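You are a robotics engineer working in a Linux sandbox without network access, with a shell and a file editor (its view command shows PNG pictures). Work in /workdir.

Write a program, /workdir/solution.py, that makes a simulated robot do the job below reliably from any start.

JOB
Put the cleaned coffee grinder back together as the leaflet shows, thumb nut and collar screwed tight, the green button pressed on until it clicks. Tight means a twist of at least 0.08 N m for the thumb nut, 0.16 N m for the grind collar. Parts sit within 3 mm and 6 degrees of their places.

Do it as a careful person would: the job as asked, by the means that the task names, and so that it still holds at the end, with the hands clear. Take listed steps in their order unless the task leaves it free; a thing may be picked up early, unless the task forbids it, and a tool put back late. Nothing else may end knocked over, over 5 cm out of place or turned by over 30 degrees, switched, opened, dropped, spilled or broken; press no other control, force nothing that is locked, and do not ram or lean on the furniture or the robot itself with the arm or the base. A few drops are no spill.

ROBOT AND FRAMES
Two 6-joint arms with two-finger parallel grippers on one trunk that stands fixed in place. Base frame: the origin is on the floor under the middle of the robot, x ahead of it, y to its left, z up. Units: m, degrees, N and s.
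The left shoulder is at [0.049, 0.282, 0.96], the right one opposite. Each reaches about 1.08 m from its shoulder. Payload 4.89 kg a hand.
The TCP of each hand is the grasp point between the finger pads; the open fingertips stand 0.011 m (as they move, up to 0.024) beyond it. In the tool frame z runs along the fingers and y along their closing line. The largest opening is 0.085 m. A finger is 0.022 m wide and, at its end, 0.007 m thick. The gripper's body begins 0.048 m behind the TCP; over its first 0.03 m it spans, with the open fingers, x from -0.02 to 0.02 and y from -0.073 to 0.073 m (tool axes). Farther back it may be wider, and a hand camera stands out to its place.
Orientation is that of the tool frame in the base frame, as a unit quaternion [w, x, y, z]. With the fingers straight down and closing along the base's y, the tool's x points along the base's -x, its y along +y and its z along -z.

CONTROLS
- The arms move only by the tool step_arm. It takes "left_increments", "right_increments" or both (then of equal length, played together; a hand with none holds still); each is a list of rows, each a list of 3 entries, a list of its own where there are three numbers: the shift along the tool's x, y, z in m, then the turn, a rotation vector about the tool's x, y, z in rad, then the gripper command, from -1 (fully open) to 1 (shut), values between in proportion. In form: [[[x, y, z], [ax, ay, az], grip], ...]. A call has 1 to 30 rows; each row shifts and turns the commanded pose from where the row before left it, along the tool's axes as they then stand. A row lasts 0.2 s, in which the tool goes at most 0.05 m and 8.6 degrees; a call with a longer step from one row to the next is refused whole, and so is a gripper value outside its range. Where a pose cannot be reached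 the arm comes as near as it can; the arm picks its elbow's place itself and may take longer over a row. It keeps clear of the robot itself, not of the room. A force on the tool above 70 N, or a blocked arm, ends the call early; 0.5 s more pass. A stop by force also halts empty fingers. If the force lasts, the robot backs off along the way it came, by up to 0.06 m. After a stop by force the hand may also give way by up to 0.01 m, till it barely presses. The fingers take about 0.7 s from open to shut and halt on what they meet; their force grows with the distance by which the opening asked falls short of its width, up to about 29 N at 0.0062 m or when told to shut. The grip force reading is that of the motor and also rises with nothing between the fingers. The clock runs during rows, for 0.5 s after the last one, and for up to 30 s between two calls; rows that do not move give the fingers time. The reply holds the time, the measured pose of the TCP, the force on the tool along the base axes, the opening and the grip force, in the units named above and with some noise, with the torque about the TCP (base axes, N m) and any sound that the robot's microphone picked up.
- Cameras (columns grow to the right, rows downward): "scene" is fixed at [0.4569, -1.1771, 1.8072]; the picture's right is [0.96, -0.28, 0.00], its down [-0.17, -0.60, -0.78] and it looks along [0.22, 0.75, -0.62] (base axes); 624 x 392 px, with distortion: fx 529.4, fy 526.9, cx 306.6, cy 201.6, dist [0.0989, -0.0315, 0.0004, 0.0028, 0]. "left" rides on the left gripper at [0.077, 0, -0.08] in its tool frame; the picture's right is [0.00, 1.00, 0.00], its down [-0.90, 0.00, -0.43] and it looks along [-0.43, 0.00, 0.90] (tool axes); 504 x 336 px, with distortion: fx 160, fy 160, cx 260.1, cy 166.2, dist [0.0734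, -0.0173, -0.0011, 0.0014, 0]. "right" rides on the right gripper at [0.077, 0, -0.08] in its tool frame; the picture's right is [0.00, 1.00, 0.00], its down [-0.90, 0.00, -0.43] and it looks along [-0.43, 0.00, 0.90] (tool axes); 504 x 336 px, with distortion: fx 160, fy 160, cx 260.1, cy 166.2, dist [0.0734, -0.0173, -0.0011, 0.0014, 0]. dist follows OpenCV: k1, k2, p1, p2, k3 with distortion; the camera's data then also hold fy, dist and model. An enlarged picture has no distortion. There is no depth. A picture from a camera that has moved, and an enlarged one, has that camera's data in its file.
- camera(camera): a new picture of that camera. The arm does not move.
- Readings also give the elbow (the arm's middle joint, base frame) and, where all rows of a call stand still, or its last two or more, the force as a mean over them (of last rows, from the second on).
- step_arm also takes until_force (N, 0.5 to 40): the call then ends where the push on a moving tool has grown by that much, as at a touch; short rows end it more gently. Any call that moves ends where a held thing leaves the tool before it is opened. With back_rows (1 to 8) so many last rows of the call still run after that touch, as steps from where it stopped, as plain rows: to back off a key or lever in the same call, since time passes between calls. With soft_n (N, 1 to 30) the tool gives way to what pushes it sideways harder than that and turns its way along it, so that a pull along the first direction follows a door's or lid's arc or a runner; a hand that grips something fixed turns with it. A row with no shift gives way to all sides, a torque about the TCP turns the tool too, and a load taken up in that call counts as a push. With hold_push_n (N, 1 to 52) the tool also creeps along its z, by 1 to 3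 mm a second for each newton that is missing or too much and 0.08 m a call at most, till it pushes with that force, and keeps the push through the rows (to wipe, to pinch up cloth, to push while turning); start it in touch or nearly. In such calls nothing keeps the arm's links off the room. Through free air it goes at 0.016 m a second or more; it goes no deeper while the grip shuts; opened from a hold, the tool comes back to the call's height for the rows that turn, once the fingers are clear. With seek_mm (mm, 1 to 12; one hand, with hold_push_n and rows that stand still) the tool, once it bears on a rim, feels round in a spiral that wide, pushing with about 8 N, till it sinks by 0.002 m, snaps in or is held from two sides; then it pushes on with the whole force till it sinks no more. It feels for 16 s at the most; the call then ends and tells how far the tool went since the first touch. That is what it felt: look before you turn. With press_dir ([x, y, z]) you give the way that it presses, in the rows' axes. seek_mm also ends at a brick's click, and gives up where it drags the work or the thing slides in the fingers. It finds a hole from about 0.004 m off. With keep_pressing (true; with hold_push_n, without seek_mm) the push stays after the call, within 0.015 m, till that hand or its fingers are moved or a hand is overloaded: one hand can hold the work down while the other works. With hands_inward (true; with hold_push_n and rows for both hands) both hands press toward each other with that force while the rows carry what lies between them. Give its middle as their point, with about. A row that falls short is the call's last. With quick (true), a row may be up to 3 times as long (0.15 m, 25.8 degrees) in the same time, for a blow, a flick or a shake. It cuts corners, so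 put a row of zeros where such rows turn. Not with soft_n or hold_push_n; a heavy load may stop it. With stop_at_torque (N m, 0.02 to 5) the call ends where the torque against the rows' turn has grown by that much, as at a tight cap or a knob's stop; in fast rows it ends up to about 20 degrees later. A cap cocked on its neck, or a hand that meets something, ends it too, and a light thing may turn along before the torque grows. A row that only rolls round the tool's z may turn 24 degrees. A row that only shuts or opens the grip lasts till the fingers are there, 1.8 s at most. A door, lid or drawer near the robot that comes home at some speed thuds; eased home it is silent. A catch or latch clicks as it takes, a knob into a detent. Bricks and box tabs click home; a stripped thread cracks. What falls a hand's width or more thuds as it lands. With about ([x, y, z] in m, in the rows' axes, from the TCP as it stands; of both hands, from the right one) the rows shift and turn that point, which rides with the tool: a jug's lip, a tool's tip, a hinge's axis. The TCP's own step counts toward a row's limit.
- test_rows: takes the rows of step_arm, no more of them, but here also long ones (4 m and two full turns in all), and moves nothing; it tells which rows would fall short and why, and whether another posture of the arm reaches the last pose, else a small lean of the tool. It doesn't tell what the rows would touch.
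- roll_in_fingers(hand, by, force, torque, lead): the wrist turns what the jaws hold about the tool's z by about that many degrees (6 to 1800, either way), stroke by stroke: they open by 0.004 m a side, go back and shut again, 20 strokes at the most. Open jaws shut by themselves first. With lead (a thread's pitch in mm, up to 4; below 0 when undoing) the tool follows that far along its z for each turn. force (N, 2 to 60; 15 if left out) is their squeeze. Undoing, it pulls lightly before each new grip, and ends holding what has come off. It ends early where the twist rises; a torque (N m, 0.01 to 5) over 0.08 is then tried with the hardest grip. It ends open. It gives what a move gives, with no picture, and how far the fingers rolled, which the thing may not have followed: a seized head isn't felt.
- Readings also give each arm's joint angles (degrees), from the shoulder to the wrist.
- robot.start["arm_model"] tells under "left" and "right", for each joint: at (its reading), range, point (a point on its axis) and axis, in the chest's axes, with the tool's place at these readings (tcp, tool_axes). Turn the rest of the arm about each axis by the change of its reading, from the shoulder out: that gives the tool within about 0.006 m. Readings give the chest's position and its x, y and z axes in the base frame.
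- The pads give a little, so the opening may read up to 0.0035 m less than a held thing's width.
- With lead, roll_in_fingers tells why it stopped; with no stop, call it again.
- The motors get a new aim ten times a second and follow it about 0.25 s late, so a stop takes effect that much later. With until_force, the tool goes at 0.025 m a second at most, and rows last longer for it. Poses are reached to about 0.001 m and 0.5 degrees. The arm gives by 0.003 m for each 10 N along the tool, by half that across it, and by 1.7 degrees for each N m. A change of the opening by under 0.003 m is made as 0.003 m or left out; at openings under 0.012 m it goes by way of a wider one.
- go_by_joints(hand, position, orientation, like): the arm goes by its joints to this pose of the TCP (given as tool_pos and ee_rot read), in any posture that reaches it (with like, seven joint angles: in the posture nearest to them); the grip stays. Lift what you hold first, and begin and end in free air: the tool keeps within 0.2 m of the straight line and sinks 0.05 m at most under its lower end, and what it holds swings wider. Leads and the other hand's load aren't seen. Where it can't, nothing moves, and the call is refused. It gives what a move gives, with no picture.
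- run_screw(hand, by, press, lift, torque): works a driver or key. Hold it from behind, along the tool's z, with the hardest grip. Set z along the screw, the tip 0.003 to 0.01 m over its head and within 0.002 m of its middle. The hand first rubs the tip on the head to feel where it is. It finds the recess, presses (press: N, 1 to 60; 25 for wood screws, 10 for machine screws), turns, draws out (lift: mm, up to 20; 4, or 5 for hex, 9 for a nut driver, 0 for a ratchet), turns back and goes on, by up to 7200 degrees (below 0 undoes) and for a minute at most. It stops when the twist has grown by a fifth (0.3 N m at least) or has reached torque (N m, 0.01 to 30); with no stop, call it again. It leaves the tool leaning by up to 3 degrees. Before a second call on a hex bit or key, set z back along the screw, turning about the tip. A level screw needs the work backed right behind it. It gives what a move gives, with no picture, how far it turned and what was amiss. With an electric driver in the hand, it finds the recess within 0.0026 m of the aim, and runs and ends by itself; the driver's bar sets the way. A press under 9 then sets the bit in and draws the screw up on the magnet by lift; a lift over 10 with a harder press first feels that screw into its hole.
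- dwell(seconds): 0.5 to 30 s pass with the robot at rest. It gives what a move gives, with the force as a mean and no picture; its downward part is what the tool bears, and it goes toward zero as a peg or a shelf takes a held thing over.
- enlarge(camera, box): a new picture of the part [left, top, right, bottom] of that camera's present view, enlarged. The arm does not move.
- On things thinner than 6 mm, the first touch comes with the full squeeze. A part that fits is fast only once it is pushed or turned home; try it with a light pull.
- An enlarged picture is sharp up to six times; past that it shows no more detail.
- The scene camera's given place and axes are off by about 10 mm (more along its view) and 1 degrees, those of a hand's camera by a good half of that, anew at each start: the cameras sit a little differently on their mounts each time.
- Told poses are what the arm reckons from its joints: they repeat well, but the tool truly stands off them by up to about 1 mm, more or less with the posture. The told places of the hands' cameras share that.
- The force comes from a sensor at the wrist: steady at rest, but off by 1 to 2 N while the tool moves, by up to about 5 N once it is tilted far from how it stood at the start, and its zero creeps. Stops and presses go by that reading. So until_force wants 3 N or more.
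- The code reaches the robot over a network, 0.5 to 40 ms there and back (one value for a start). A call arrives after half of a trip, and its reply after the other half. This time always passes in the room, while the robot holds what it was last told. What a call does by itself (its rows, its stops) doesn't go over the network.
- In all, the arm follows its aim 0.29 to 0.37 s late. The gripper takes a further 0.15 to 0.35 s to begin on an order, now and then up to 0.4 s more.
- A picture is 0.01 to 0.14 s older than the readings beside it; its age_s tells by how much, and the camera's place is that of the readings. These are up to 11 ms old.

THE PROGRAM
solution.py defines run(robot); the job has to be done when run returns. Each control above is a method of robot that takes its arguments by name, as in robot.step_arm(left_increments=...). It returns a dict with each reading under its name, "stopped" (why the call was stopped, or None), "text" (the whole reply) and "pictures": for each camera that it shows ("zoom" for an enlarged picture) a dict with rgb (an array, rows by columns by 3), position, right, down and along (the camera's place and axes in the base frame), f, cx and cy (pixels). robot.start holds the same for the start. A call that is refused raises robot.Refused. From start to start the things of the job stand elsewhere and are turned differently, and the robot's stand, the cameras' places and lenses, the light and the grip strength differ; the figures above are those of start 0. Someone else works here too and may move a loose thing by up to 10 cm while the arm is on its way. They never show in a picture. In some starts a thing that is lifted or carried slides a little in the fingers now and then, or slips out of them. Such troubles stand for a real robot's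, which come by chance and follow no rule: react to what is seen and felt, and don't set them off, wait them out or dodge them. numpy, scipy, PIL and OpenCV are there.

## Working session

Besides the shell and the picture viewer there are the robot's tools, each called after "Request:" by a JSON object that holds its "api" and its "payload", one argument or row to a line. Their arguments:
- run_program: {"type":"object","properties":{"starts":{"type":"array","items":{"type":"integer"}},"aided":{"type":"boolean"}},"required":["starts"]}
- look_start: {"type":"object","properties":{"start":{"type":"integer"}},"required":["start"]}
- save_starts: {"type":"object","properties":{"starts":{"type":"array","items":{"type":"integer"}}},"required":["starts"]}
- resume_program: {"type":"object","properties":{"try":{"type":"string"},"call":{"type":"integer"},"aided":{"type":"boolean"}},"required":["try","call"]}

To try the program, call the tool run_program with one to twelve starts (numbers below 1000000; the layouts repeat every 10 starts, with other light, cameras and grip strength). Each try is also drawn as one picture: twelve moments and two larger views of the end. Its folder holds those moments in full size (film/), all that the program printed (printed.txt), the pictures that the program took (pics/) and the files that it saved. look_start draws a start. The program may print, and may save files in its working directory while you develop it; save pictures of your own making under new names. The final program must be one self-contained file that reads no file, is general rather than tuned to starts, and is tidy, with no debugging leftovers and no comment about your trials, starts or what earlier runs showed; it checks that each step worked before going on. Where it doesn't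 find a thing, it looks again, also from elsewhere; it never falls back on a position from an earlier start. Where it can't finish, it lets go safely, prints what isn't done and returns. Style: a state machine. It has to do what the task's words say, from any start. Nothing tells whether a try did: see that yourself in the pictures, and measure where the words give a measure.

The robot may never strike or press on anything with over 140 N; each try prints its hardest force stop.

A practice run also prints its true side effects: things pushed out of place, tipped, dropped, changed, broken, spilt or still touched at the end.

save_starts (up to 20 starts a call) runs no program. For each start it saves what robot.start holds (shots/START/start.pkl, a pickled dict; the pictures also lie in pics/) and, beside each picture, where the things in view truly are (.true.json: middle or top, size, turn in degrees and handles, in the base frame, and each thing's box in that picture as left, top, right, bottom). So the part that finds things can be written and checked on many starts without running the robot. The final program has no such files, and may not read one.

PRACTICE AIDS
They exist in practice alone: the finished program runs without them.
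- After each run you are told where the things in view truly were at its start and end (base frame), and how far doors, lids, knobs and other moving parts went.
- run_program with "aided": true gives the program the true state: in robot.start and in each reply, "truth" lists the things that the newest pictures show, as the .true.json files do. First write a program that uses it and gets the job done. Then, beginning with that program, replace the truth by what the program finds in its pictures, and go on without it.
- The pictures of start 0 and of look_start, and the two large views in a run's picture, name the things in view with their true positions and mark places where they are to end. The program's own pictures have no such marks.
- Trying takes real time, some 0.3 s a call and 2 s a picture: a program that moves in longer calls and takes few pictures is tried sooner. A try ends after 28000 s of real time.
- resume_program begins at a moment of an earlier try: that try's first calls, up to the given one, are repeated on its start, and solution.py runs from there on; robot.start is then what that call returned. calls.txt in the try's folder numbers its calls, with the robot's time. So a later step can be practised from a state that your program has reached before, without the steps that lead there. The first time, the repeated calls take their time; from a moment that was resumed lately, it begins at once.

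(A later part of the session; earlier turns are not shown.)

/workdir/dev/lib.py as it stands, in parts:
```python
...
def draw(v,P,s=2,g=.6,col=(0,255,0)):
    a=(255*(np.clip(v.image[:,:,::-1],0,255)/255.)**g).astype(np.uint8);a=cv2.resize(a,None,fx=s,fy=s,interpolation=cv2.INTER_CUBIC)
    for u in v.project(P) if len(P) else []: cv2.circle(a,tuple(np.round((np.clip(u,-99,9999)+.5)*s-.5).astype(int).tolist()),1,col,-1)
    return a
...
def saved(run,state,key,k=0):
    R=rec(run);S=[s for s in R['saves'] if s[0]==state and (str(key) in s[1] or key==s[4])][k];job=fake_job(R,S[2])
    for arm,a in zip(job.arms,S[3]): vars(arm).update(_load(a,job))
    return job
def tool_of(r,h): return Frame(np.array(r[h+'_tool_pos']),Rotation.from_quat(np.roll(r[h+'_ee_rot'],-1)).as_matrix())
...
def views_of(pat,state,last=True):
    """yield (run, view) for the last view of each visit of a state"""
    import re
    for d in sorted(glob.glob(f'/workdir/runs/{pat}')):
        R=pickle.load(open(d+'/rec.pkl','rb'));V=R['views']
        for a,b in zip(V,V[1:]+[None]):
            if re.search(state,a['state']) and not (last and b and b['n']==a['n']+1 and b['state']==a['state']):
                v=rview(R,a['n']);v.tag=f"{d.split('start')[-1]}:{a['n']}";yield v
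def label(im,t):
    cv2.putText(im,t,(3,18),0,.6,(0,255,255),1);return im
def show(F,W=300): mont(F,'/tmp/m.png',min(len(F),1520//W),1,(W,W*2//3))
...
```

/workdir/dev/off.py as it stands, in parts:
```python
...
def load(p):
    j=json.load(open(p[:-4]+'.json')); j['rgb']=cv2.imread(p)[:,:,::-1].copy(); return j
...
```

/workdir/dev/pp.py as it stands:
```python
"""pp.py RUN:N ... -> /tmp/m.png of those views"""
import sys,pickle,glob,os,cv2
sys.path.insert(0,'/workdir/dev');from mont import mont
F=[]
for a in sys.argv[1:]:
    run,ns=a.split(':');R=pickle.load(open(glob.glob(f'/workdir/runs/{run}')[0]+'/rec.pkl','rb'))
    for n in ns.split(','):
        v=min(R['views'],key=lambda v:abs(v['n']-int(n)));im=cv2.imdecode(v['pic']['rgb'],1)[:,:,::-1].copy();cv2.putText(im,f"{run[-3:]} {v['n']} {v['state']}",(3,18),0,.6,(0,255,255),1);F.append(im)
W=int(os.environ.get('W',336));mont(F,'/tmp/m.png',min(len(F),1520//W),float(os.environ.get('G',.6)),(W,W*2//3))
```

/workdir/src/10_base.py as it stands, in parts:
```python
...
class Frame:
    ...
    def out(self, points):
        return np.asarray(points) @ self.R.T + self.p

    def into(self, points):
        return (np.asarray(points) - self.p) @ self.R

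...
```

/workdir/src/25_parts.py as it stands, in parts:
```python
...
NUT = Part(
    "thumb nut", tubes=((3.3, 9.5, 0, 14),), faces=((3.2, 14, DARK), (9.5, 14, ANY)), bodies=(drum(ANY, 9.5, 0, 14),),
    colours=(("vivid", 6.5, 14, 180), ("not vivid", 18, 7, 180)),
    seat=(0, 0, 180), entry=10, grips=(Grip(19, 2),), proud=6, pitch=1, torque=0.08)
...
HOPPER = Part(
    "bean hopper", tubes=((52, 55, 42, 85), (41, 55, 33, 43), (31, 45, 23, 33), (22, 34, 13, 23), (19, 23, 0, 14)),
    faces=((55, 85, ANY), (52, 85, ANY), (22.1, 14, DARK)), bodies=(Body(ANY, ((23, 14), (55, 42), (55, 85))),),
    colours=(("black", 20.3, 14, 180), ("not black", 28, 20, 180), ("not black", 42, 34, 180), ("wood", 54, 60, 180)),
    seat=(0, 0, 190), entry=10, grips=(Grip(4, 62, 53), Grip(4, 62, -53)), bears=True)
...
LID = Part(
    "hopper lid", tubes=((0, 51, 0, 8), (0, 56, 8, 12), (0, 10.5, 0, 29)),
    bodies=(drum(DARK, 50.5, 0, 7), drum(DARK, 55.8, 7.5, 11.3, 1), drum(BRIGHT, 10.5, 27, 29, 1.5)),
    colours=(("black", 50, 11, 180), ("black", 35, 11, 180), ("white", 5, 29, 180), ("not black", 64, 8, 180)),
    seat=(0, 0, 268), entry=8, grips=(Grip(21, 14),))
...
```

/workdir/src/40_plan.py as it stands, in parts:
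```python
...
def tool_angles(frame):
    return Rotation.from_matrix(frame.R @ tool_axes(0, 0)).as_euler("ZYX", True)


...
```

Request:
{"api": "run_program", "payload": {
  "starts": [70,71,72,73,74,75,76,77,78,79],
  "aided": true
}}

```text
start 70: the program ran to its end; ended at 186 s after 177 calls; force stops 0; side effects: none; picture: runs/035_start70/film.png
truly, at the start (base frame, m): grinder body middle [0.762, -0.008, 0.917], turned 81.0 degrees; paddle wheel middle [0.906, 0.119, 0.828], turned 94.0 degrees; cone burr middle [0.662, 0.183, 0.831], turned -159.0 degrees; ring burr middle [0.879, 0.443, 0.835], turned 49.0 degrees; gasket middle [0.847, 0.344, 0.827], turned -137.0 degrees; bean hopper middle [0.751, -0.294, 0.864], turned 88.0 degrees; finger guard middle [0.908, 0.214, 0.849], turned 73.0 degrees; hopper lid middle [0.81, -0.542, 0.836], turned -64.0 degrees; grounds cup middle [0.968, 0.05, 0.857], turned -6.0 degrees; thumb nut middle [0.837, -0.399, 0.829], turned 148.0 degrees; grind collar middle [0.7, 0.387, 0.847], turned -159.0 degrees; start button middle [0.758, 0.159, 0.829], turned 58.0 degrees
truly, at the end (base frame, m): grinder body middle [0.762, -0.008, 0.917], turned 81.0 degrees; paddle wheel middle [0.906, 0.119, 0.828], turned 94.0 degrees; cone burr middle [0.662, 0.183, 0.831], turned -159.0 degrees; ring burr middle [0.879, 0.443, 0.835], turned 49.0 degrees; gasket middle [0.847, 0.344, 0.827], turned -137.0 degrees; bean hopper middle [0.751, -0.294, 0.864], turned 88.0 degrees; finger guard middle [0.908, 0.214, 0.849], turned 73.0 degrees; hopper lid middle [0.81, -0.542, 0.836], turned -64.0 degrees; grounds cup middle [0.823, -0.188, 0.85], turned -14.0 degrees; thumb nut middle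 [0.837, -0.399, 0.829], turned 148.0 degrees; grind collar middle [0.7, 0.387, 0.847], turned -159.0 degrees; start button middle [0.851, 0.031, 0.844], turned 57.0 degrees
truly, parts that move: top plan drawer slides from 0 (shut) to 306 (open) mm: 0 at the start, 0 to 0 on the way, 0 at the end; top workshop drawer slides from 0 (shut) to 306 (open) mm: 0 at the start, 0 to 0 on the way, 0 at the end; third plan drawer slides from 0 (shut) to 306 (open) mm: 0 at the start, 0 to 0 on the way, 0 at the end; third workshop drawer slides from 0 (shut) to 306 (open) mm: 0 at the start, 0 to 0 on the way, 0 at the end; top guest drawer slides from 0 (shut) to 306 (open) mm: 0 at the start, 0 to 0 on the way, 0 at the end
last finish:grounds cup calls 177 time 186.3 cpu 57

start 71: the program ran to its end; ended at 366 s after 330 calls; force stops 0; side effects: none; picture: runs/035_start71/film.png
truly, at the start (base frame, m): grinder body middle [0.789, -0.058, 0.917], turned -92.0 degrees; paddle wheel middle [0.82, 0.122, 0.828], turned -105.0 degrees; cone burr middle [0.684, 0.214, 0.831], turned 55.0 degrees; ring burr middle [0.743, 0.421, 0.835], turned 85.0 degrees; gasket middle [0.901, 0.197, 0.827], turned -33.0 degrees; bean hopper middle [0.732, -0.256, 0.864], turned 176.0 degrees; finger guard middle [0.996, 0.195, 0.849], turned 63.0 degrees; hopper lid middle [0.705, -0.476, 0.836], turned 166.0 degrees; grounds cup middle [0.964, 0.103, 0.857], turned -73.0 degrees; thumb nut middle [0.765, -0.368, 0.829], turned 34.0 degrees; grind collar middle [0.77, 0.287, 0.847], turned -44.0 degrees; start button middle [0.863, 0.321, 0.829], turned -4.0 degrees; leaflet middle [0.9, -0.411, 0.955], turned -94.0 degrees
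truly, at the end (base frame, m): grinder body middle [0.789, -0.058, 0.917], turned -92.0 degrees; paddle wheel middle [0.829, -0.06, 0.978], turned -108.0 degrees; cone burr middle [0.829, -0.06, 0.993], turned 56.0 degrees; ring burr middle [0.743, 0.421, 0.835], turned 85.0 degrees; gasket middle [0.901, 0.197, 0.827], turned -33.0 degrees; bean hopper middle [0.732, -0.256, 0.864], turned 176.0 degrees; finger guard middle [0.996, 0.195, 0.849], turned 63.0 degrees; hopper lid middle [0.705, -0.476, 0.836], turned 166.0 degrees; grounds cup middle [0.743, -0.056, 0.871], turned -30.0 degrees; grind collar middle [0.77, 0.287, 0.847], turned -44.0 degrees; start button middle [0.706, -0.107, 0.844], turned -6.0 degrees
truly, parts that move: top workshop drawer slides from 0 (shut) to 306 (open) mm: 0 at the start, 0 to 0 on the way, 0 at the end; top plan drawer slides from 0 (shut) to 306 (open) mm: 0 at the start, 0 to 0 on the way, 0 at the end; third workshop drawer slides from 0 (shut) to 306 (open) mm: 0 at the start, 0 to 0 on the way, 0 at the end; top guest drawer slides from 0 (shut) to 306 (open) mm: 0 at the start, 0 to 0 on the way, 0 at the end; third plan drawer slides from 0 (shut) to 306 (open) mm: 0 at the start, 0 to 0 on the way, 0 at the end; third guest drawer slides from 0 (shut) to 306 (open) mm: 0 at the start, 0 to 0 on the way, 0 at the end
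last finish:thumb nut calls 330 time 366.0 cpu 151

start 72: the program ran to its end; ended at 880 s after 483 calls; force stops 0; side effects: none; picture: runs/035_start72/film.png
truly, at the start (base frame, m): grinder body middle [0.82, -0.048, 0.917], turned -95.0 degrees; paddle wheel middle [0.73, 0.1, 0.828], turned 35.0 degrees; cone burr middle [0.805, 0.068, 0.831], turned -111.0 degrees; ring burr middle [0.876, 0.087, 0.835], turned -9.0 degrees; gasket middle [0.994, 0.011, 0.827], turned -77.0 degrees; bean hopper middle [0.711, -0.205, 0.864], turned -74.0 degrees; finger guard middle [0.746, 0.324, 0.849], turned -161.0 degrees; hopper lid middle [0.642, -0.528, 0.836], turned 164.0 degrees; grounds cup middle [1.001, 0.223, 0.857], turned -166.0 degrees; thumb nut middle [0.753, -0.358, 0.829], turned 104.0 degrees; grind collar middle [0.825, 0.235, 0.847], turned 112.0 degrees; start button middle [0.901, 0.177, 0.829], turned 84.0 degrees
truly, at the end (base frame, m): grinder body middle [0.82, -0.048, 0.917], turned -95.0 degrees; paddle wheel middle [0.86, -0.052, 0.978], turned 40.0 degrees; cone burr middle [0.859, -0.052, 0.993], turned -108.0 degrees; ring burr middle [0.876, 0.087, 0.835], turned -9.0 degrees; gasket middle [0.994, 0.011, 0.827], turned -77.0 degrees; bean hopper middle [0.711, -0.205, 0.864], turned -74.0 degrees; finger guard middle [0.746, 0.324, 0.849], turned -161.0 degrees; hopper lid middle [0.642, -0.528, 0.836], turned 164.0 degrees; grounds cup middle [0.774, -0.045, 0.871], turned -170.0 degrees; thumb nut middle [0.763, 0.118, 0.831], turned -120.0 degrees; grind collar middle [0.825, 0.235, 0.847], turned 112.0 degrees; start button middle [0.734, -0.093, 0.844], turned 88.0 degrees
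truly, parts that move: top workshop drawer slides from 0 (shut) to 306 (open) mm: 0 at the start, 0 to 0 on the way, 0 at the end; top plan drawer slides from 0 (shut) to 306 (open) mm: 0 at the start, 0 to 0 on the way, 0 at the end; third workshop drawer slides from 0 (shut) to 306 (open) mm: 0 at the start, 0 to 0 on the way, 0 at the end; third plan drawer slides from 0 (shut) to 306 (open) mm: 0 at the start, 0 to 0 on the way, 0 at the end; top guest drawer slides from 0 (shut) to 306 (open) mm: 0 at the start, 0 to 0 on the way, 0 at the end; third guest drawer slides from 0 (shut) to 306 (open) mm: 0 at the start, 0 to 0 on the way, 0 at the end
last finish:thumb nut calls 483 time 880.4 cpu 159

start 73: the program ran to its end; ended at 784 s after 358 calls; force stops 0; side effects: none; picture: runs/035_start73/film.png
truly, at the start (base frame, m): grinder body middle [0.736, -0.102, 0.917], turned -98.0 degrees; paddle wheel middle [0.943, -0.124, 0.828], turned -55.0 degrees; cone burr middle [0.801, 0.029, 0.831], turned -63.0 degrees; ring burr middle [0.92, 0.197, 0.835], turned 102.0 degrees; gasket middle [0.77, 0.264, 0.827], turned -87.0 degrees; bean hopper middle [0.674, -0.278, 0.864], turned -85.0 degrees; finger guard middle [0.936, 0.083, 0.849], turned 27.0 degrees; hopper lid middle [0.62, -0.617, 0.836], turned 76.0 degrees; grounds cup middle [0.905, 0.333, 0.857], turned -126.0 degrees; thumb nut middle [0.626, -0.383, 0.829], turned 29.0 degrees; grind collar middle [0.652, 0.098, 0.847], turned -73.0 degrees; start button middle [0.727, 0.167, 0.829], turned 28.0 degrees; leaflet middle [0.859, -0.486, 0.955], turned -97.0 degrees
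truly, at the end (base frame, m): grinder body middle [0.736, -0.102, 0.917], turned -98.0 degrees; paddle wheel middle [0.775, -0.107, 0.978], turned -59.0 degrees; cone burr middle [0.775, -0.107, 0.993], turned -65.0 degrees; ring burr middle [0.775, -0.108, 0.993], turned 82.0 degrees; gasket middle [0.775, -0.108, 1.006], turned -87.0 degrees; bean hopper middle [0.775, -0.107, 1.054], turned -84.0 degrees; finger guard middle [0.776, -0.108, 1.046], turned 28.0 degrees; hopper lid middle [0.775, -0.107, 1.104], turned 121.0 degrees; grounds cup middle [0.691, -0.096, 0.871], turned -140.0 degrees; grind collar middle [0.775, -0.108, 0.997], turned -73.0 degrees; start button middle [0.648, -0.143, 0.844], turned 28.0 degrees
truly, parts that move: top workshop drawer slides from 0 (shut) to 306 (open) mm: 0 at the start, 0 to 0 on the way, 0 at the end; top plan drawer slides from 0 (shut) to 306 (open) mm: 0 at the start, 0 to 0 on the way, 0 at the end; third workshop drawer slides from 0 (shut) to 306 (open) mm: 0 at the start, 0 to 0 on the way, 0 at the end; third plan drawer slides from 0 (shut) to 306 (open) mm: 0 at the start, 0 to 0 on the way, 0 at the end; top guest drawer slides from 0 (shut) to 306 (open) mm: 0 at the start, 0 to 0 on the way, 0 at the end; third guest drawer slides from 0 (shut) to 306 (open) mm: 0 at the start, 0 to 0 on the way, 0 at the end; top spare drawer slides from 0 (shut) to 306 (open) mm: 0 at the start, 0 to 0 on the way, 0 at the end
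last finish:hopper lid calls 358 time 784.3 cpu 42

start 74: the program ran to its end; ended at 814 s after 398 calls; force stops 0; side effects: none; picture: runs/035_start74/film.png
truly, at the start (base frame, m): grinder body middle [0.793, 0.203, 0.917], turned -82.0 degrees; paddle wheel middle [0.98, 0.251, 0.828], turned 77.0 degrees; cone burr middle [0.732, 0.579, 0.831], turned -163.0 degrees; ring burr middle [0.598, 0.583, 0.835], turned -4.0 degrees; gasket middle [0.637, 0.33, 0.827], turned -74.0 degrees; bean hopper middle [0.736, 0.014, 0.864], turned -65.0 degrees; finger guard middle [0.733, 0.345, 0.849], turned 144.0 degrees; hopper lid middle [0.77, -0.127, 0.836], turned -72.0 degrees; grounds cup middle [0.683, 0.436, 0.857], turned -57.0 degrees; thumb nut middle [0.861, -0.207, 0.829], turned -106.0 degrees; grind collar middle [0.848, 0.365, 0.847], turned 49.0 degrees; start button middle [0.776, 0.495, 0.829], turned 120.0 degrees
truly, at the end (base frame, m): grinder body middle [0.793, 0.203, 0.917], turned -82.0 degrees; paddle wheel middle [0.832, 0.208, 0.978], turned 76.0 degrees; cone burr middle [0.833, 0.209, 0.993], turned -165.0 degrees; ring burr middle [0.833, 0.208, 0.993], turned -82.0 degrees; gasket middle [0.832, 0.208, 1.006], turned -76.0 degrees; bean hopper middle [0.833, 0.209, 1.054], turned -63.0 degrees; finger guard middle [0.833, 0.209, 1.046], turned 144.0 degrees; hopper lid middle [0.833, 0.21, 1.104], turned -65.0 degrees; grounds cup middle [0.748, 0.196, 0.871], turned -71.0 degrees; thumb nut middle [0.832, 0.208, 1.009], turned -106.0 degrees; grind collar middle [0.832, 0.208, 0.997], turned 50.0 degrees; start button middle [0.72, 0.14, 0.844], turned 120.0 degrees
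truly, parts that move: top workshop drawer slides from 0 (shut) to 306 (open) mm: 0 at the start, 0 to 0 on the way, 0 at the end; top plan drawer slides from 0 (shut) to 306 (open) mm: 0 at the start, 0 to 0 on the way, 0 at the end; third workshop drawer slides from 0 (shut) to 306 (open) mm: 0 at the start, 0 to 0 on the way, 0 at the end; third plan drawer slides from 0 (shut) to 306 (open) mm: 0 at the start, 0 to 0 on the way, 0 at the end; top guest drawer slides from 0 (shut) to 306 (open) mm: 0 at the start, 0 to 0 on the way, 0 at the end; third guest drawer slides from 0 (shut) to 306 (open) mm: 0 at the start, 0 to 0 on the way, 0 at the end; top spare drawer slides from 0 (shut) to 306 (open) mm: 0 at the start, 0 to 0 on the way, 0 at the end
last finish:hopper lid calls 398 time 813.9 cpu 44

start 75: the program ran to its end; ended at 988 s after 475 calls; force stops 0; side effects: none; picture: runs/035_start75/film.png
truly, at the start (base frame, m): grinder body middle [0.795, -0.242, 0.917], turned 82.0 degrees; paddle wheel middle [0.843, 0.035, 0.828], turned 123.0 degrees; cone burr middle [0.806, 0.219, 0.831], turned 40.0 degrees; ring burr middle [0.823, -0.085, 0.835], turned 165.0 degrees; gasket middle [1.014, -0.001, 0.827], turned -164.0 degrees; bean hopper middle [0.677, -0.461, 0.864], turned 69.0 degrees; finger guard middle [0.727, 0.148, 0.849], turned 75.0 degrees; hopper lid middle [0.627, -0.635, 0.836], turned 177.0 degrees; grounds cup middle [0.907, -0.099, 0.857], turned 96.0 degrees; thumb nut middle [0.662, -0.198, 0.829], turned -79.0 degrees; grind collar middle [0.984, 0.194, 0.847], turned -129.0 degrees; start button middle [0.846, -0.033, 0.829], turned -164.0 degrees; leaflet middle [0.848, -0.613, 0.955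], turned -104.0 degrees
truly, at the end (base frame, m): grinder body middle [0.795, -0.244, 0.917], turned 82.0 degrees; bean hopper middle [0.756, -0.237, 1.054], turned 69.0 degrees; finger guard middle [0.756, -0.237, 1.046], turned 74.0 degrees; hopper lid middle [0.755, -0.237, 1.104], turned 180.0 degrees; grounds cup middle [0.84, -0.25, 0.871], turned -121.0 degrees; grind collar middle [0.756, -0.238, 0.997], turned -131.0 degrees; start button middle [0.883, -0.204, 0.844], turned -120.0 degrees
truly, parts that move: top plan drawer slides from 0 (shut) to 306 (open) mm: 0 at the start, 0 to 0 on the way, 0 at the end; top workshop drawer slides from 0 (shut) to 306 (open) mm: 0 at the start, 0 to 0 on the way, 0 at the end; third plan drawer slides from 0 (shut) to 306 (open) mm: 0 at the start, 0 to 0 on the way, 0 at the end; third workshop drawer slides from 0 (shut) to 306 (open) mm: 0 at the start, 0 to 0 on the way, 0 at the end; top guest drawer slides from 0 (shut) to 306 (open) mm: 0 at the start, 0 to 0 on the way, 0 at the end; third guest drawer slides from 0 (shut) to 306 (open) mm: 0 at the start, 0 to 0 on the way, 0 at the end; top spare drawer slides from 0 (shut) to 306 (open) mm: 0 at the start, 0 to 0 on the way, 0 at the end
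last finish:hopper lid calls 475 time 988.0 cpu 72

start 76: the program ran to its end; ended at 239 s after 214 calls; force stops 0; side effects: none; picture: runs/035_start76/film.png
truly, at the start (base frame, m): grinder body middle [0.797, 0.066, 0.917], turned -66.0 degrees; paddle wheel middle [0.969, 0.019, 0.828], turned 29.0 degrees; cone burr middle [0.967, 0.297, 0.831], turned 85.0 degrees; ring burr middle [0.741, 0.369, 0.835], turned 162.0 degrees; gasket middle [0.827, 0.416, 0.827], turned 29.0 degrees; bean hopper middle [0.735, -0.186, 0.864], turned -103.0 degrees; finger guard middle [0.916, 0.439, 0.849], turned -167.0 degrees; hopper lid middle [0.772, -0.511, 0.836], turned -72.0 degrees; grounds cup middle [0.849, 0.29, 0.857], turned 43.0 degrees; thumb nut middle [0.67, -0.088, 0.829], turned -66.0 degrees; grind collar middle [0.968, 0.15, 0.847], turned 94.0 degrees; start button middle [0.647, 0.012, 0.829], turned -134.0 degrees
truly, at the end (base frame, m): grinder body middle [0.784, 0.075, 0.917], turned -65.0 degrees; paddle wheel middle [0.969, 0.019, 0.828], turned 29.0 degrees; cone burr middle [0.967, 0.297, 0.831], turned 85.0 degrees; ring burr middle [0.741, 0.369, 0.835], turned 162.0 degrees; gasket middle [0.827, 0.416, 0.827], turned 29.0 degrees; bean hopper middle [0.735, -0.186, 0.864], turned -103.0 degrees; finger guard middle [0.916, 0.439, 0.849], turned -167.0 degrees; hopper lid middle [0.772, -0.511, 0.836], turned -72.0 degrees; grounds cup middle [0.917, 0.324, 0.85], turned 121.0 degrees; thumb nut middle [0.67, -0.088, 0.829], turned -66.0 degrees; grind collar middle [0.968, 0.15, 0.847], turned 94.0 degrees; start button middle [0.734, -0.007, 0.844], turned -130.0 degrees
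truly, parts that move: top plan drawer slides from 0 (shut) to 306 (open) mm: 0 at the start, 0 to 0 on the way, 0 at the end; third plan drawer slides from 0 (shut) to 306 (open) mm: 0 at the start, 0 to 0 on the way, 0 at the end; top guest drawer slides from 0 (shut) to 306 (open) mm: 0 at the start, 0 to 0 on the way, 0 at the end; top workshop drawer slides from 0 (shut) to 306 (open) mm: 0 at the start, 0 to 0 on the way, 0 at the end; third workshop drawer slides from 0 (shut) to 306 (open) mm: 0 at the start, 0 to 0 on the way, 0 at the end
last finish:grounds cup calls 214 time 239.1 cpu 71

start 77: the program ran to its end; ended at 901 s after 431 calls; force stops 0; side effects: none; picture: runs/035_start77/film.png
truly, at the start (base frame, m): grinder body middle [0.818, -0.096, 0.917], turned -81.0 degrees; paddle wheel middle [0.744, 0.237, 0.828], turned -22.0 degrees; cone burr middle [0.714, 0.014, 0.831], turned 72.0 degrees; ring burr middle [0.78, 0.114, 0.835], turned -18.0 degrees; gasket middle [1.005, 0.001, 0.827], turned 114.0 degrees; bean hopper middle [0.758, -0.268, 0.864], turned -18.0 degrees; finger guard middle [0.902, 0.345, 0.849], turned -34.0 degrees; hopper lid middle [0.836, -0.596, 0.836], turned -16.0 degrees; grounds cup middle [0.959, 0.13, 0.857], turned 103.0 degrees; thumb nut middle [0.819, -0.395, 0.829], turned -174.0 degrees; grind collar middle [0.749, 0.347, 0.847], turned -131.0 degrees; start button middle [0.719, 0.167, 0.829], turned 24.0 degrees
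truly, at the end (base frame, m): grinder body middle [0.818, -0.096, 0.917], turned -81.0 degrees; paddle wheel middle [0.857, -0.089, 0.978], turned -19.0 degrees; cone burr middle [0.858, -0.089, 0.993], turned 66.0 degrees; ring burr middle [0.858, -0.089, 0.993], turned -81.0 degrees; gasket middle [0.858, -0.089, 1.006], turned 99.0 degrees; bean hopper middle [0.857, -0.089, 1.054], turned -16.0 degrees; finger guard middle [0.858, -0.088, 1.046], turned -32.0 degrees; hopper lid middle [0.857, -0.089, 1.104], turned -13.0 degrees; grounds cup middle [0.773, -0.105, 0.871], turned 159.0 degrees; grind collar middle [0.857, -0.089, 0.997], turned -129.0 degrees; start button middle [0.747, -0.161, 0.844], turned 25.0 degrees
truly, parts that move: top workshop drawer slides from 0 (shut) to 306 (open) mm: 0 at the start, 0 to 0 on the way, 0 at the end; top plan drawer slides from 0 (shut) to 306 (open) mm: 0 at the start, 0 to 0 on the way, 0 at the end; third workshop drawer slides from 0 (shut) to 306 (open) mm: 0 at the start, 0 to 0 on the way, 0 at the end; third plan drawer slides from 0 (shut) to 306 (open) mm: 0 at the start, 0 to 0 on the way, 0 at the end; top guest drawer slides from 0 (shut) to 306 (open) mm: 0 at the start, 0 to 0 on the way, 0 at the end; third guest drawer slides from 0 (shut) to 306 (open) mm: 0 at the start, 0 to 0 on the way, 0 at the end; top spare drawer slides from 0 (shut) to 306 (open) mm: 0 at the start, 0 to 0 on the way, 0 at the end
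last finish:hopper lid calls 431 time 900.9 cpu 52

start 78: the program ran to its end; ended at 197 s after 187 calls; force stops 0; side effects: none; picture: runs/035_start78/film.png
truly, at the start (base frame, m): grinder body middle [0.809, 0.144, 0.917], turned 96.0 degrees; paddle wheel middle [0.74, 0.367, 0.828], turned 87.0 degrees; cone burr middle [0.718, 0.494, 0.831], turned -156.0 degrees; ring burr middle [0.859, 0.337, 0.835], turned 136.0 degrees; gasket middle [0.809, 0.595, 0.827], turned 151.0 degrees; bean hopper middle [0.765, -0.041, 0.864], turned -73.0 degrees; finger guard middle [0.756, 0.274, 0.849], turned -124.0 degrees; hopper lid middle [0.752, -0.259, 0.836], turned 72.0 degrees; grounds cup middle [1.018, 0.26, 0.857], turned 5.0 degrees; thumb nut middle [0.775, -0.144, 0.829], turned -30.0 degrees; grind collar middle [0.803, 0.48, 0.847], turned -19.0 degrees; start button middle [0.952, 0.391, 0.829], turned -126.0 degrees
truly, at the end (base frame, m): grinder body middle [0.809, 0.144, 0.917], turned 96.0 degrees; paddle wheel middle [0.74, 0.367, 0.828], turned 87.0 degrees; cone burr middle [0.718, 0.494, 0.831], turned -156.0 degrees; ring burr middle [0.859, 0.337, 0.835], turned 136.0 degrees; gasket middle [0.809, 0.595, 0.827], turned 151.0 degrees; bean hopper middle [0.765, -0.041, 0.864], turned -73.0 degrees; finger guard middle [0.756, 0.274, 0.849], turned -124.0 degrees; hopper lid middle [0.752, -0.259, 0.836], turned 72.0 degrees; grounds cup middle [0.855, 0.148, 0.871], turned -68.0 degrees; thumb nut middle [0.775, -0.144, 0.829], turned -30.0 degrees; grind collar middle [0.803, 0.48, 0.847], turned -19.0 degrees; start button middle [0.884, 0.204, 0.844], turned -165.0 degrees
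truly, parts that move: top workshop drawer slides from 0 (shut) to 306 (open) mm: 0 at the start, 0 to 0 on the way, 0 at the end; top plan drawer slides from 0 (shut) to 306 (open) mm: 0 at the start, 0 to 0 on the way, 0 at the end; third workshop drawer slides from 0 (shut) to 306 (open) mm: 0 at the start, 0 to 0 on the way, 0 at the end; third plan drawer slides from 0 (shut) to 306 (open) mm: 0 at the start, 0 to 0 on the way, 0 at the end
last finish:grounds cup calls 187 time 196.9 cpu 54

start 79: the program ran to its end; ended at 840 s after 404 calls; force stops 0; side effects: none; picture: runs/035_start79/film.png
truly, at the start (base frame, m): grinder body middle [0.864, 0.03, 0.917], turned 59.0 degrees; paddle wheel middle [0.645, 0.296, 0.828], turned -55.0 degrees; cone burr middle [0.717, 0.486, 0.831], turned -46.0 degrees; ring burr middle [0.726, 0.236, 0.835], turned 75.0 degrees; gasket middle [0.851, 0.297, 0.827], turned 149.0 degrees; bean hopper middle [0.703, -0.193, 0.864], turned 165.0 degrees; finger guard middle [0.802, 0.373, 0.849], turned 90.0 degrees; hopper lid middle [0.698, -0.476, 0.836], turned -121.0 degrees; grounds cup middle [0.867, 0.196, 0.857], turned 35.0 degrees; thumb nut middle [0.683, -0.318, 0.829], turned -105.0 degrees; grind collar middle [0.956, 0.346, 0.847], turned 174.0 degrees; start button middle [0.661, 0.105, 0.829], turned 74.0 degrees
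truly, at the end (base frame, m): grinder body middle [0.814, 0.06, 0.917], turned 36.0 degrees; paddle wheel middle [0.791, 0.092, 0.978], turned -51.0 degrees; cone burr middle [0.791, 0.092, 0.993], turned -44.0 degrees; ring burr middle [0.79, 0.091, 0.993], turned 35.0 degrees; gasket middle [0.789, 0.091, 1.006], turned 147.0 degrees; bean hopper middle [0.79, 0.092, 1.054], turned 164.0 degrees; finger guard middle [0.79, 0.092, 1.046], turned 90.0 degrees; hopper lid middle [0.79, 0.092, 1.104], turned -77.0 degrees; grounds cup middle [0.841, 0.022, 0.871], turned 31.0 degrees; grind collar middle [0.79, 0.092, 0.997], turned 173.0 degrees; start button middle [0.904, 0.025, 0.844], turned 73.0 degrees
truly, parts that move: top plan drawer slides from 0 (shut) to 306 (open) mm: 0 at the start, 0 to 0 on the way, 0 at the end; third plan drawer slides from 0 (shut) to 306 (open) mm: 0 at the start, 0 to 0 on the way, 0 at the end; top workshop drawer slides from 0 (shut) to 306 (open) mm: 0 at the start, 0 to 0 on the way, 0 at the end; top guest drawer slides from 0 (shut) to 306 (open) mm: 0 at the start, 0 to 0 on the way, 0 at the end; third workshop drawer slides from 0 (shut) to 306 (open) mm: 0 at the start, 0 to 0 on the way, 0 at the end; third guest drawer slides from 0 (shut) to 306 (open) mm: 0 at the start, 0 to 0 on the way, 0 at the end; top spare drawer slides from 0 (shut) to 306 (open) mm: 0 at the start, 0 to 0 on the way, 0 at the end
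last finish:hopper lid calls 404 time 839.6 cpu 71
```

```bash
cd /workdir && for s in 70 76 78; do echo "--- $s"; dev/lg 035_start$s '==== grounds' 17; done; for s in 71 72; do echo "--- $s"; dev/lg 035_start$s '==== thumb' 16; done
```

```text
--- 70
[54] plan ==== grounds cup right [-135. 40. 0.] 6 7.0 None
[54] approach seen grounds cup [-0.31 -0.56] 0.87
[58] grasp width 0.0084 35.5 [ 1.01 -0.23 1.83] [-0.2 -0.51 0.43]
[61] carry [63] stop: row 2 (right hand): the held thing left the tool
grounds cup: it slipped out of the fingers
[63] recover [64] survey grinder scores [(0.52), (0.47), (0.46), (0.41)] 0.68 [22. -2. 0.]
[73] search seen hopper lid [ 0.73 -0.46] 0.92
missing ['grounds cup']
[90] search seen grounds cup [1.16 0.16] 0.26
missing ['grounds cup']
[103] search missing ['grounds cup']
[113] search missing ['grounds cup']
[123] plan [123] search missing ['grounds cup']
[133] plan [133] search seen grounds cup [-0.16 0.75] 0.27
missing ['grounds cup']
[145] plan [145] search missing ['grounds cup']
[155] plan [155] search missing ['grounds cup']
--- 76
[91] plan ==== grounds cup left [-142.5 20. 0. ] 55 0.61 None
[91] approach seen grounds cup [-0.26 -1.35] 0.78
[94] grasp width 0.0555 39.6 [-0.81 -0.64 0.24] [0.82 0.32 0.11]
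[97] carry [98] stop: row 4 (left hand): the held thing left the tool
grounds cup: it slipped out of the fingers
[100] recover [101] survey grinder scores [(0.55), (0.48), (0.46), (0.4)] 0.69 [ 20. -27. 0.]
[109] search seen finger guard [0.68 0.4 ] 1.0
missing ['grounds cup']
[129] search missing ['grounds cup']
[139] search missing ['grounds cup']
[149] search seen grounds cup [2.39 3.21] 0.32
missing ['grounds cup']
[160] plan [160] search missing ['grounds cup']
[170] plan [170] search missing ['grounds cup']
[180] plan [180] search seen grounds cup [-7.49 2.12] 0.24
missing ['grounds cup']
[191] plan [191] search seen grounds cup [0.27 3.76] 0.31
--- 78
[54] plan ==== grounds cup left [157.5 40. 0. ] 6 5.74 None
[54] approach seen grounds cup [-1.01 -0.65] 0.64
[57] grasp width 0.0092 33.7 [-0.67 -0.53 1.05] [-0.03 -0.42 -0.05]
[60] carry [62] align grinder [-0.2 0.12 -1. ] 0.05 0.76
 in hand [-0.66 -0.77 1.81] 0.0 0.62
 in [-2.42 -0.75 2.96]
 down [ 0.32 -0.52 -0.88]
[71] release [73] check sits [ 0.51 -1.49 -0.17] 0.0 0.43 True
 grinder [-0.15 0.94 -0.57] -0.51 0.84
 sits [ 0.43 -2.03 0.15] 0.0 0.44 True
grounds cup: it is not on its seat
[78] recover [78] survey grinder scores [(0.7), (0.62), (0.61), (0.52)] 0.67 [ 20. -20. 0.]
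[86] search seen hopper lid [0.15 0.21] 0.89
missing ['grounds cup']
[103] search missing ['grounds cup']
[113] search missing ['grounds cup']
[123] search seen grounds cup [3.14 9.08] 0.33
--- 71
[114] plan ==== thumb nut right [-127.5 10. 0. ] 19 0.08 None
[114] approach seen thumb nut [-5.79 -0.01] 0.32
[121] plan thumb nut: no hand can take it to its seat
[121] recover [121] survey grinder scores [(0.58), (0.51), (0.49), (0.43)] 0.62 [-2. 0. 0.]
[130] search seen hopper lid [ 0. -0.16] 0.86
[149] plan thumb nut: no hand can take it to its seat
[149] recover [149] survey grinder scores [(0.59), (0.5), (0.5), (0.43)] 0.62 [-2. 0. 0.]
[153] search seen hopper lid [-0.03 -0.48] 0.87
[171] plan thumb nut: no hand can take it to its seat
[171] recover [171] survey grinder scores [(0.59), (0.5), (0.5), (0.43)] 0.62 [-2. 0. 0.]
[175] search seen hopper lid [-0. -0.11] 0.83
[194] plan thumb nut: no hand can take it to its seat
[194] recover [194] survey grinder scores [(0.58), (0.51), (0.5), (0.43)] 0.62 [-2. 0. 0.]
[198] search seen hopper lid [ 0.03 -0.19] 0.84
[215] plan thumb nut: no hand can take it to its seat
[215] recover [215] survey grinder scores [(0.59), (0.51), (0.5), (0.44)] 0.62 [8. 0. 0.]
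--- 72
[112] plan ==== thumb nut right [-142.5 20. 0. ] 19 0.47 None
[112] approach seen thumb nut [ 1.42 -0.22] 0.69
[117] grasp width 0.0182 33.5 [ 0.55 -0.02 0.4 ] [-0.09 -0.44 0.09]
[120] carry [121] stop: row 5 (right hand): the held thing left the tool
 [121] >> heard: thud
thumb nut: it slipped out of the fingers
[121] recover [122] survey grinder scores [(0.52), (0.46), (0.45), (0.39)] 0.56 [ 10. -13. 0.]
[131] search seen finger guard [0.56 0.62] 0.91
[146] plan thumb nut: no hand can take it to its seat
[146] recover [146] survey grinder scores [(0.5), (0.46), (0.46), (0.38)] 0.56 [ 0. -3. 0.]
[150] search seen finger guard [0.59 0.59] 0.85
[167] plan ==== thumb nut right [-142.5 20. 0. ] 19 0.47 None
[167] approach seen thumb nut [ 1.79 -0.09] 0.57
[172] grasp width 0.0232 34.2 [0.14 0.15 0.55] [ 0.41 -0.27 0.23]
[175] carry [176] align grinder [ 0.19 0.86 -1.2 ] -0.44 0.81
 in hand [-0.29 -0.21 -0.14] 0.0 0.47
```

```bash
cd /workdir && dev/py <<'E'
for d in sorted(glob.glob('/workdir/runs/0[123]*')):
    if not os.path.exists(d+'/rec.pkl') or int(d.split('/')[-1][:3]) not in (19,20,24,25,26,27,28,29,34,35): continue
    R=pickle.load(open(d+'/rec.pkl','rb'));L=R['log'];out=[]
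    for i,e in enumerate(L):
        r=e['reply']
        if r.get('stopped') and 'left the tool' in r['stopped'] and 'gasket' not in e['state']:
            h='left' if '(left' in r['stopped'] else 'right';T=tool_of(r,h);nm=e['state'].split(':')[1];nm={'green button':'start button'}.get(nm,nm)
            t=[t for x in L[i+2:i+40] for t in x['reply'].get('truth') or [] if t['name']==nm]
            out.append(f"{e['n']} {e['state']} tcp {T.p[:2]} h {(T.p[2]-.822)*1000:.0f} lean {tool_angles(T)[1]:.0f} -> "+(f"{t[-1]['centre']} tilt {t[-1]['tilt']}" if t else '?'))
    print(d.split('/')[-1],len(L),*out[:2],sep=' | ') if out else print(d.split('start')[-1],end=' ')
E
python3 dev/pp.py 035_start71:116,117,118,119,120,121 035_start78:74,77
```

```text
20 019_start21 | 116 | 99 seat:paddle wheel tcp [ 0.83 -0.06] h 191 lean 20 -> [0.759, 0.057, 0.978] tilt 0 | 102 search:paddle wheel tcp [0.72 0.12] h 251 lean 13 -> [0.759, 0.057, 0.978] tilt 0
22 23 24 25 26 27 28 019_start29 | 146 | 131 grasp:cone burr tcp [0.72 0.49] h 62 lean 0 -> [0.717, 0.486, 0.831] tilt 0
3 30 31 024_start32 | 139 | 108 grasp:paddle wheel tcp [0.72 0.11] h 30 lean 20 -> [0.719, 0.113, 0.828] tilt 0
38 31 31 31 31 40 029_start41 | 187 | 63 carry:grounds cup tcp [0.88 0.06] h 211 lean 30 -> [0.954, 0.212, 0.85] tilt 90
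42 43 44 45 029_start46 | 450 | 399 carry:hopper lid tcp [ 0.76 -0.44] h 183 lean 30 -> [0.783, -0.513, 0.836] tilt 0
47 48 49 60 61 62 63 64 65 66 67 034_start68 | 258 | 150 grasp:grounds cup tcp [0.92 0.54] h 100 lean 0 -> [0.921, 0.54, 0.857] tilt 0
69 035_start70 | 177 | 63 carry:grounds cup tcp [ 0.86 -0.09] h 129 lean 40 -> [0.823, -0.188, 0.85] tilt 91
71 035_start72 | 483 | 121 carry:thumb nut tcp [ 0.78 -0.27] h 173 lean 20 -> [0.75, -0.381, 0.831] tilt 90
73 74 035_start75 | 475 | 437 carry:hopper lid tcp [ 0.67 -0.54] h 211 lean -0 -> [0.755, -0.237, 1.104] tilt 0
035_start76 | 214 | 98 carry:grounds cup tcp [0.84 0.28] h 236 lean 20 -> [0.917, 0.324, 0.85] tilt 90
77 78 79 
```

View /tmp/m.png

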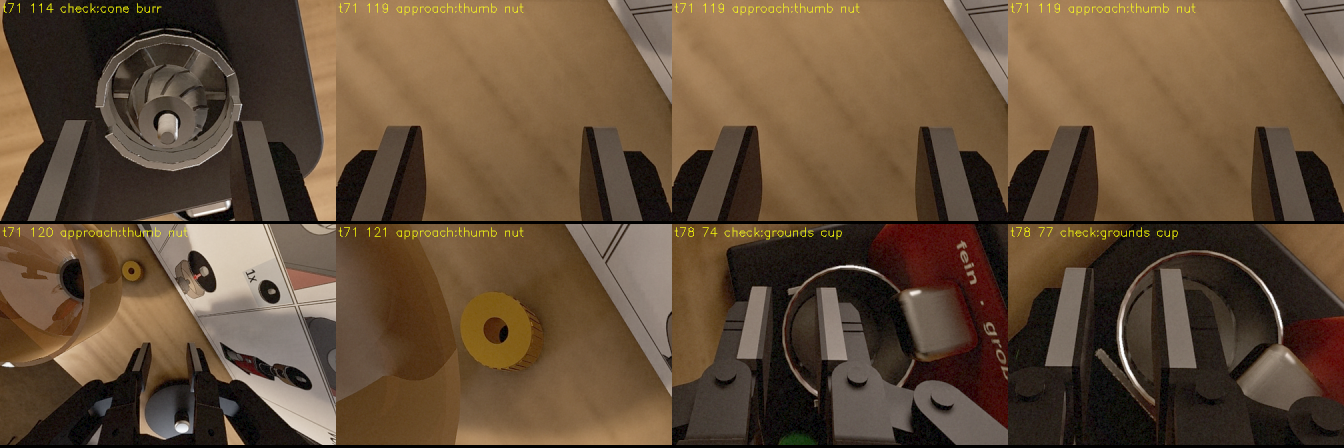

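```bash
cd /workdir && dev/py <<'E'
R=rec('035_start71')
print({(tuple(t['centre']),t['tilt']) for e in R['log'] for t in e['reply'].get('truth') or [] if t['name']=='thumb nut'})
j=saved('035_start71','plan',121);print(j.room.loose[NUT].p, j.room.loose[LID].p,j.room.loose[HOPPER].p,j.room.leaflet.into(j.room.loose[NUT].p))
E
```

```text
{((0.765, -0.368, 0.829), 0), ((0.782, -0.28, 0.829), 0)}
[ 0.78 -0.28  0.82] [ 0.7  -0.48  0.82] [ 0.73 -0.26  0.82] [ 0.03 -0.12  0.  ]
```

```bash
cd /workdir
cat dev/x_drop.py; dev/py <<'E'
F=[]
for v in views_of('033*','^near',last=False):
    nm=v.d['state'].split(':')[1];t=v.d['truth'].get({'green button':'start button'}.get(nm,nm))
    if t and t['tilt']>5 and not any(f[0]==(v.tag[:2],nm) for f in F): F.append(((v.tag[:2],nm),label(draw(v,[],1,.55),f"{v.tag} {nm[-6:]} {t['tilt']}")))
print(t)
F.sort(key=lambda f:f[0][1]);show([f[1] for f in F],300);print(len(F))
E
```

```text
def _HOOK(job):
    rng=np.random.default_rng(int(abs(job.robot.start['pictures']['left']['cx'])*1000))
    job.calibrate();job.visits[State.SURVEY,None]=1;job.visits[State.SEARCH,None]=1;job.survey();job.visits[State.SEARCH,None]=1;job.search();room=job.room
    T=lambda p: job.robot.truth[_NAMES.get(p.name,p.name)]
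    def sync():
        for p in LEAFLET_ORDER:
            t=T(p)
            if t['centre'][2]>.8: room.loose[p]=Frame(np.r_[t['centre'][:2],room.counter],turn('z',t['yaw']+90))
            else: room.loose.pop(p,None)
    for rnd in range(3):
        for part in (NUT,CONE,BUTTON,PADDLE,GASKET,RING,GUARD,COLLAR,CUP,LID,HOPPER):
            sync()
            if T(part)['tilt']>3 or part not in room.loose or T(part)['foot_top_z'][0]>.825: continue
            job.part=part;job.robot.state='drop';job.load=None
            job.move=plan_move(room,job.arms,part)
            if not job.move.arm: continue
            arm=job.arm;f=room.loose[part];move=job.move
            try:
                job.park(arm);arm.set_fingers(move.grip.wide)
                job.travel(arm,(f@move.grasp).shifted(loose_station(part,move.grip,f,True).track[-1]))
                if Assembly.grasp(job) is not State.CARRY: continue
                job.choose_target();way=Planner(arm,room).route(arm.pose,job.goal.shifted(job.station.track[-1]),arm.opening,job.load)
                if not way: way=[arm.pose.shifted(.03*UP)]
                k=int(rng.integers(0,4));poses=[arm.pose]+way[:k+3];poses+=poses[-1:]*(k+6-len(poses));g=1-2*min(.085,arm.opening+.008+move.grip.squash*MM)/.085
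                arm.step([[a.into(b.p).tolist(),Rotation.from_matrix(a.R.T@b.R).as_rotvec().round(9).tolist(),g if i>=k else arm.grip] for i,(a,b) in enumerate(zip(poses,poses[1:]))])
                arm.grip=g;job.load=None;arm.follow([],rest=10);t=T(part)
                print('\nDROP',part.name,'k',k,'tilt',t['tilt'],'moved',((np.array(t['centre'])-f.p)/MM).round(),arm.sounds[-4:]);arm.sounds=''
            except (Trouble,job.robot.Refused) as e:
                print('\nDROP trouble',e);job.load=None;arm.set_fingers(move.grip.wide)
    job.part=None
    for k in (1,3):
        job.visits[State.SEARCH,None]=k;job.take_stance(State.SEARCH);sync();job.robot.state=f'tile{k}'
        for arm in job.arms:
            for x in (.66,.93):
                for y in (-.17,.17): arm.look(np.array([x,arm.pose.p[1]+y,room.counter]),.16)
        for p in list(room.loose):
            if T(p)['tilt']>3:
                c=np.array(T(p)['centre']);arm=min(job.arms,key=lambda a:np.linalg.norm(a.pose.p-c));job.robot.state=f'far:{p.name}';arm.look(c,1.3*max(p.radius,p.height/2)+.02)
    for p in list(room.loose):
        if T(p)['tilt']>3:
            c=np.array(T(p)['centre']);arm=job.arms[int(c[1]<room.grinder.p[1])];job.robot.state=f'near:{p.name}'
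            for yaws in ((0,30,-30,60,-60),(170,-170,140,-140,110,-110)):
                poses=[Frame(np.r_[c[:2],.95]+[dx,0,0],tool_axes(y,l)) for dx in (0,-.05,-.1) for l in (0,20,-20) for y in yaws]
                ok=Planner(arm,room).costs(*stack(poses),.085)<3
                if ok.any():
                    try: job.park(arm);job.travel(arm,poses[ok.argmax()]);arm.look(c,1.3*max(p.radius,p.height/2)+.02)
                    except Trouble: pass
    print('END',{p.name:T(p)['tilt'] for p in LEAFLET_ORDER})
{'name': 'ring burr', 'centre': [0.734, -0.143, 0.843], 'size': [0.05, 0.043, 0.026], 'yaw': -164.0, 'tilt': 90, 'foot_top_z': [0.811, 0.876]}
28
```

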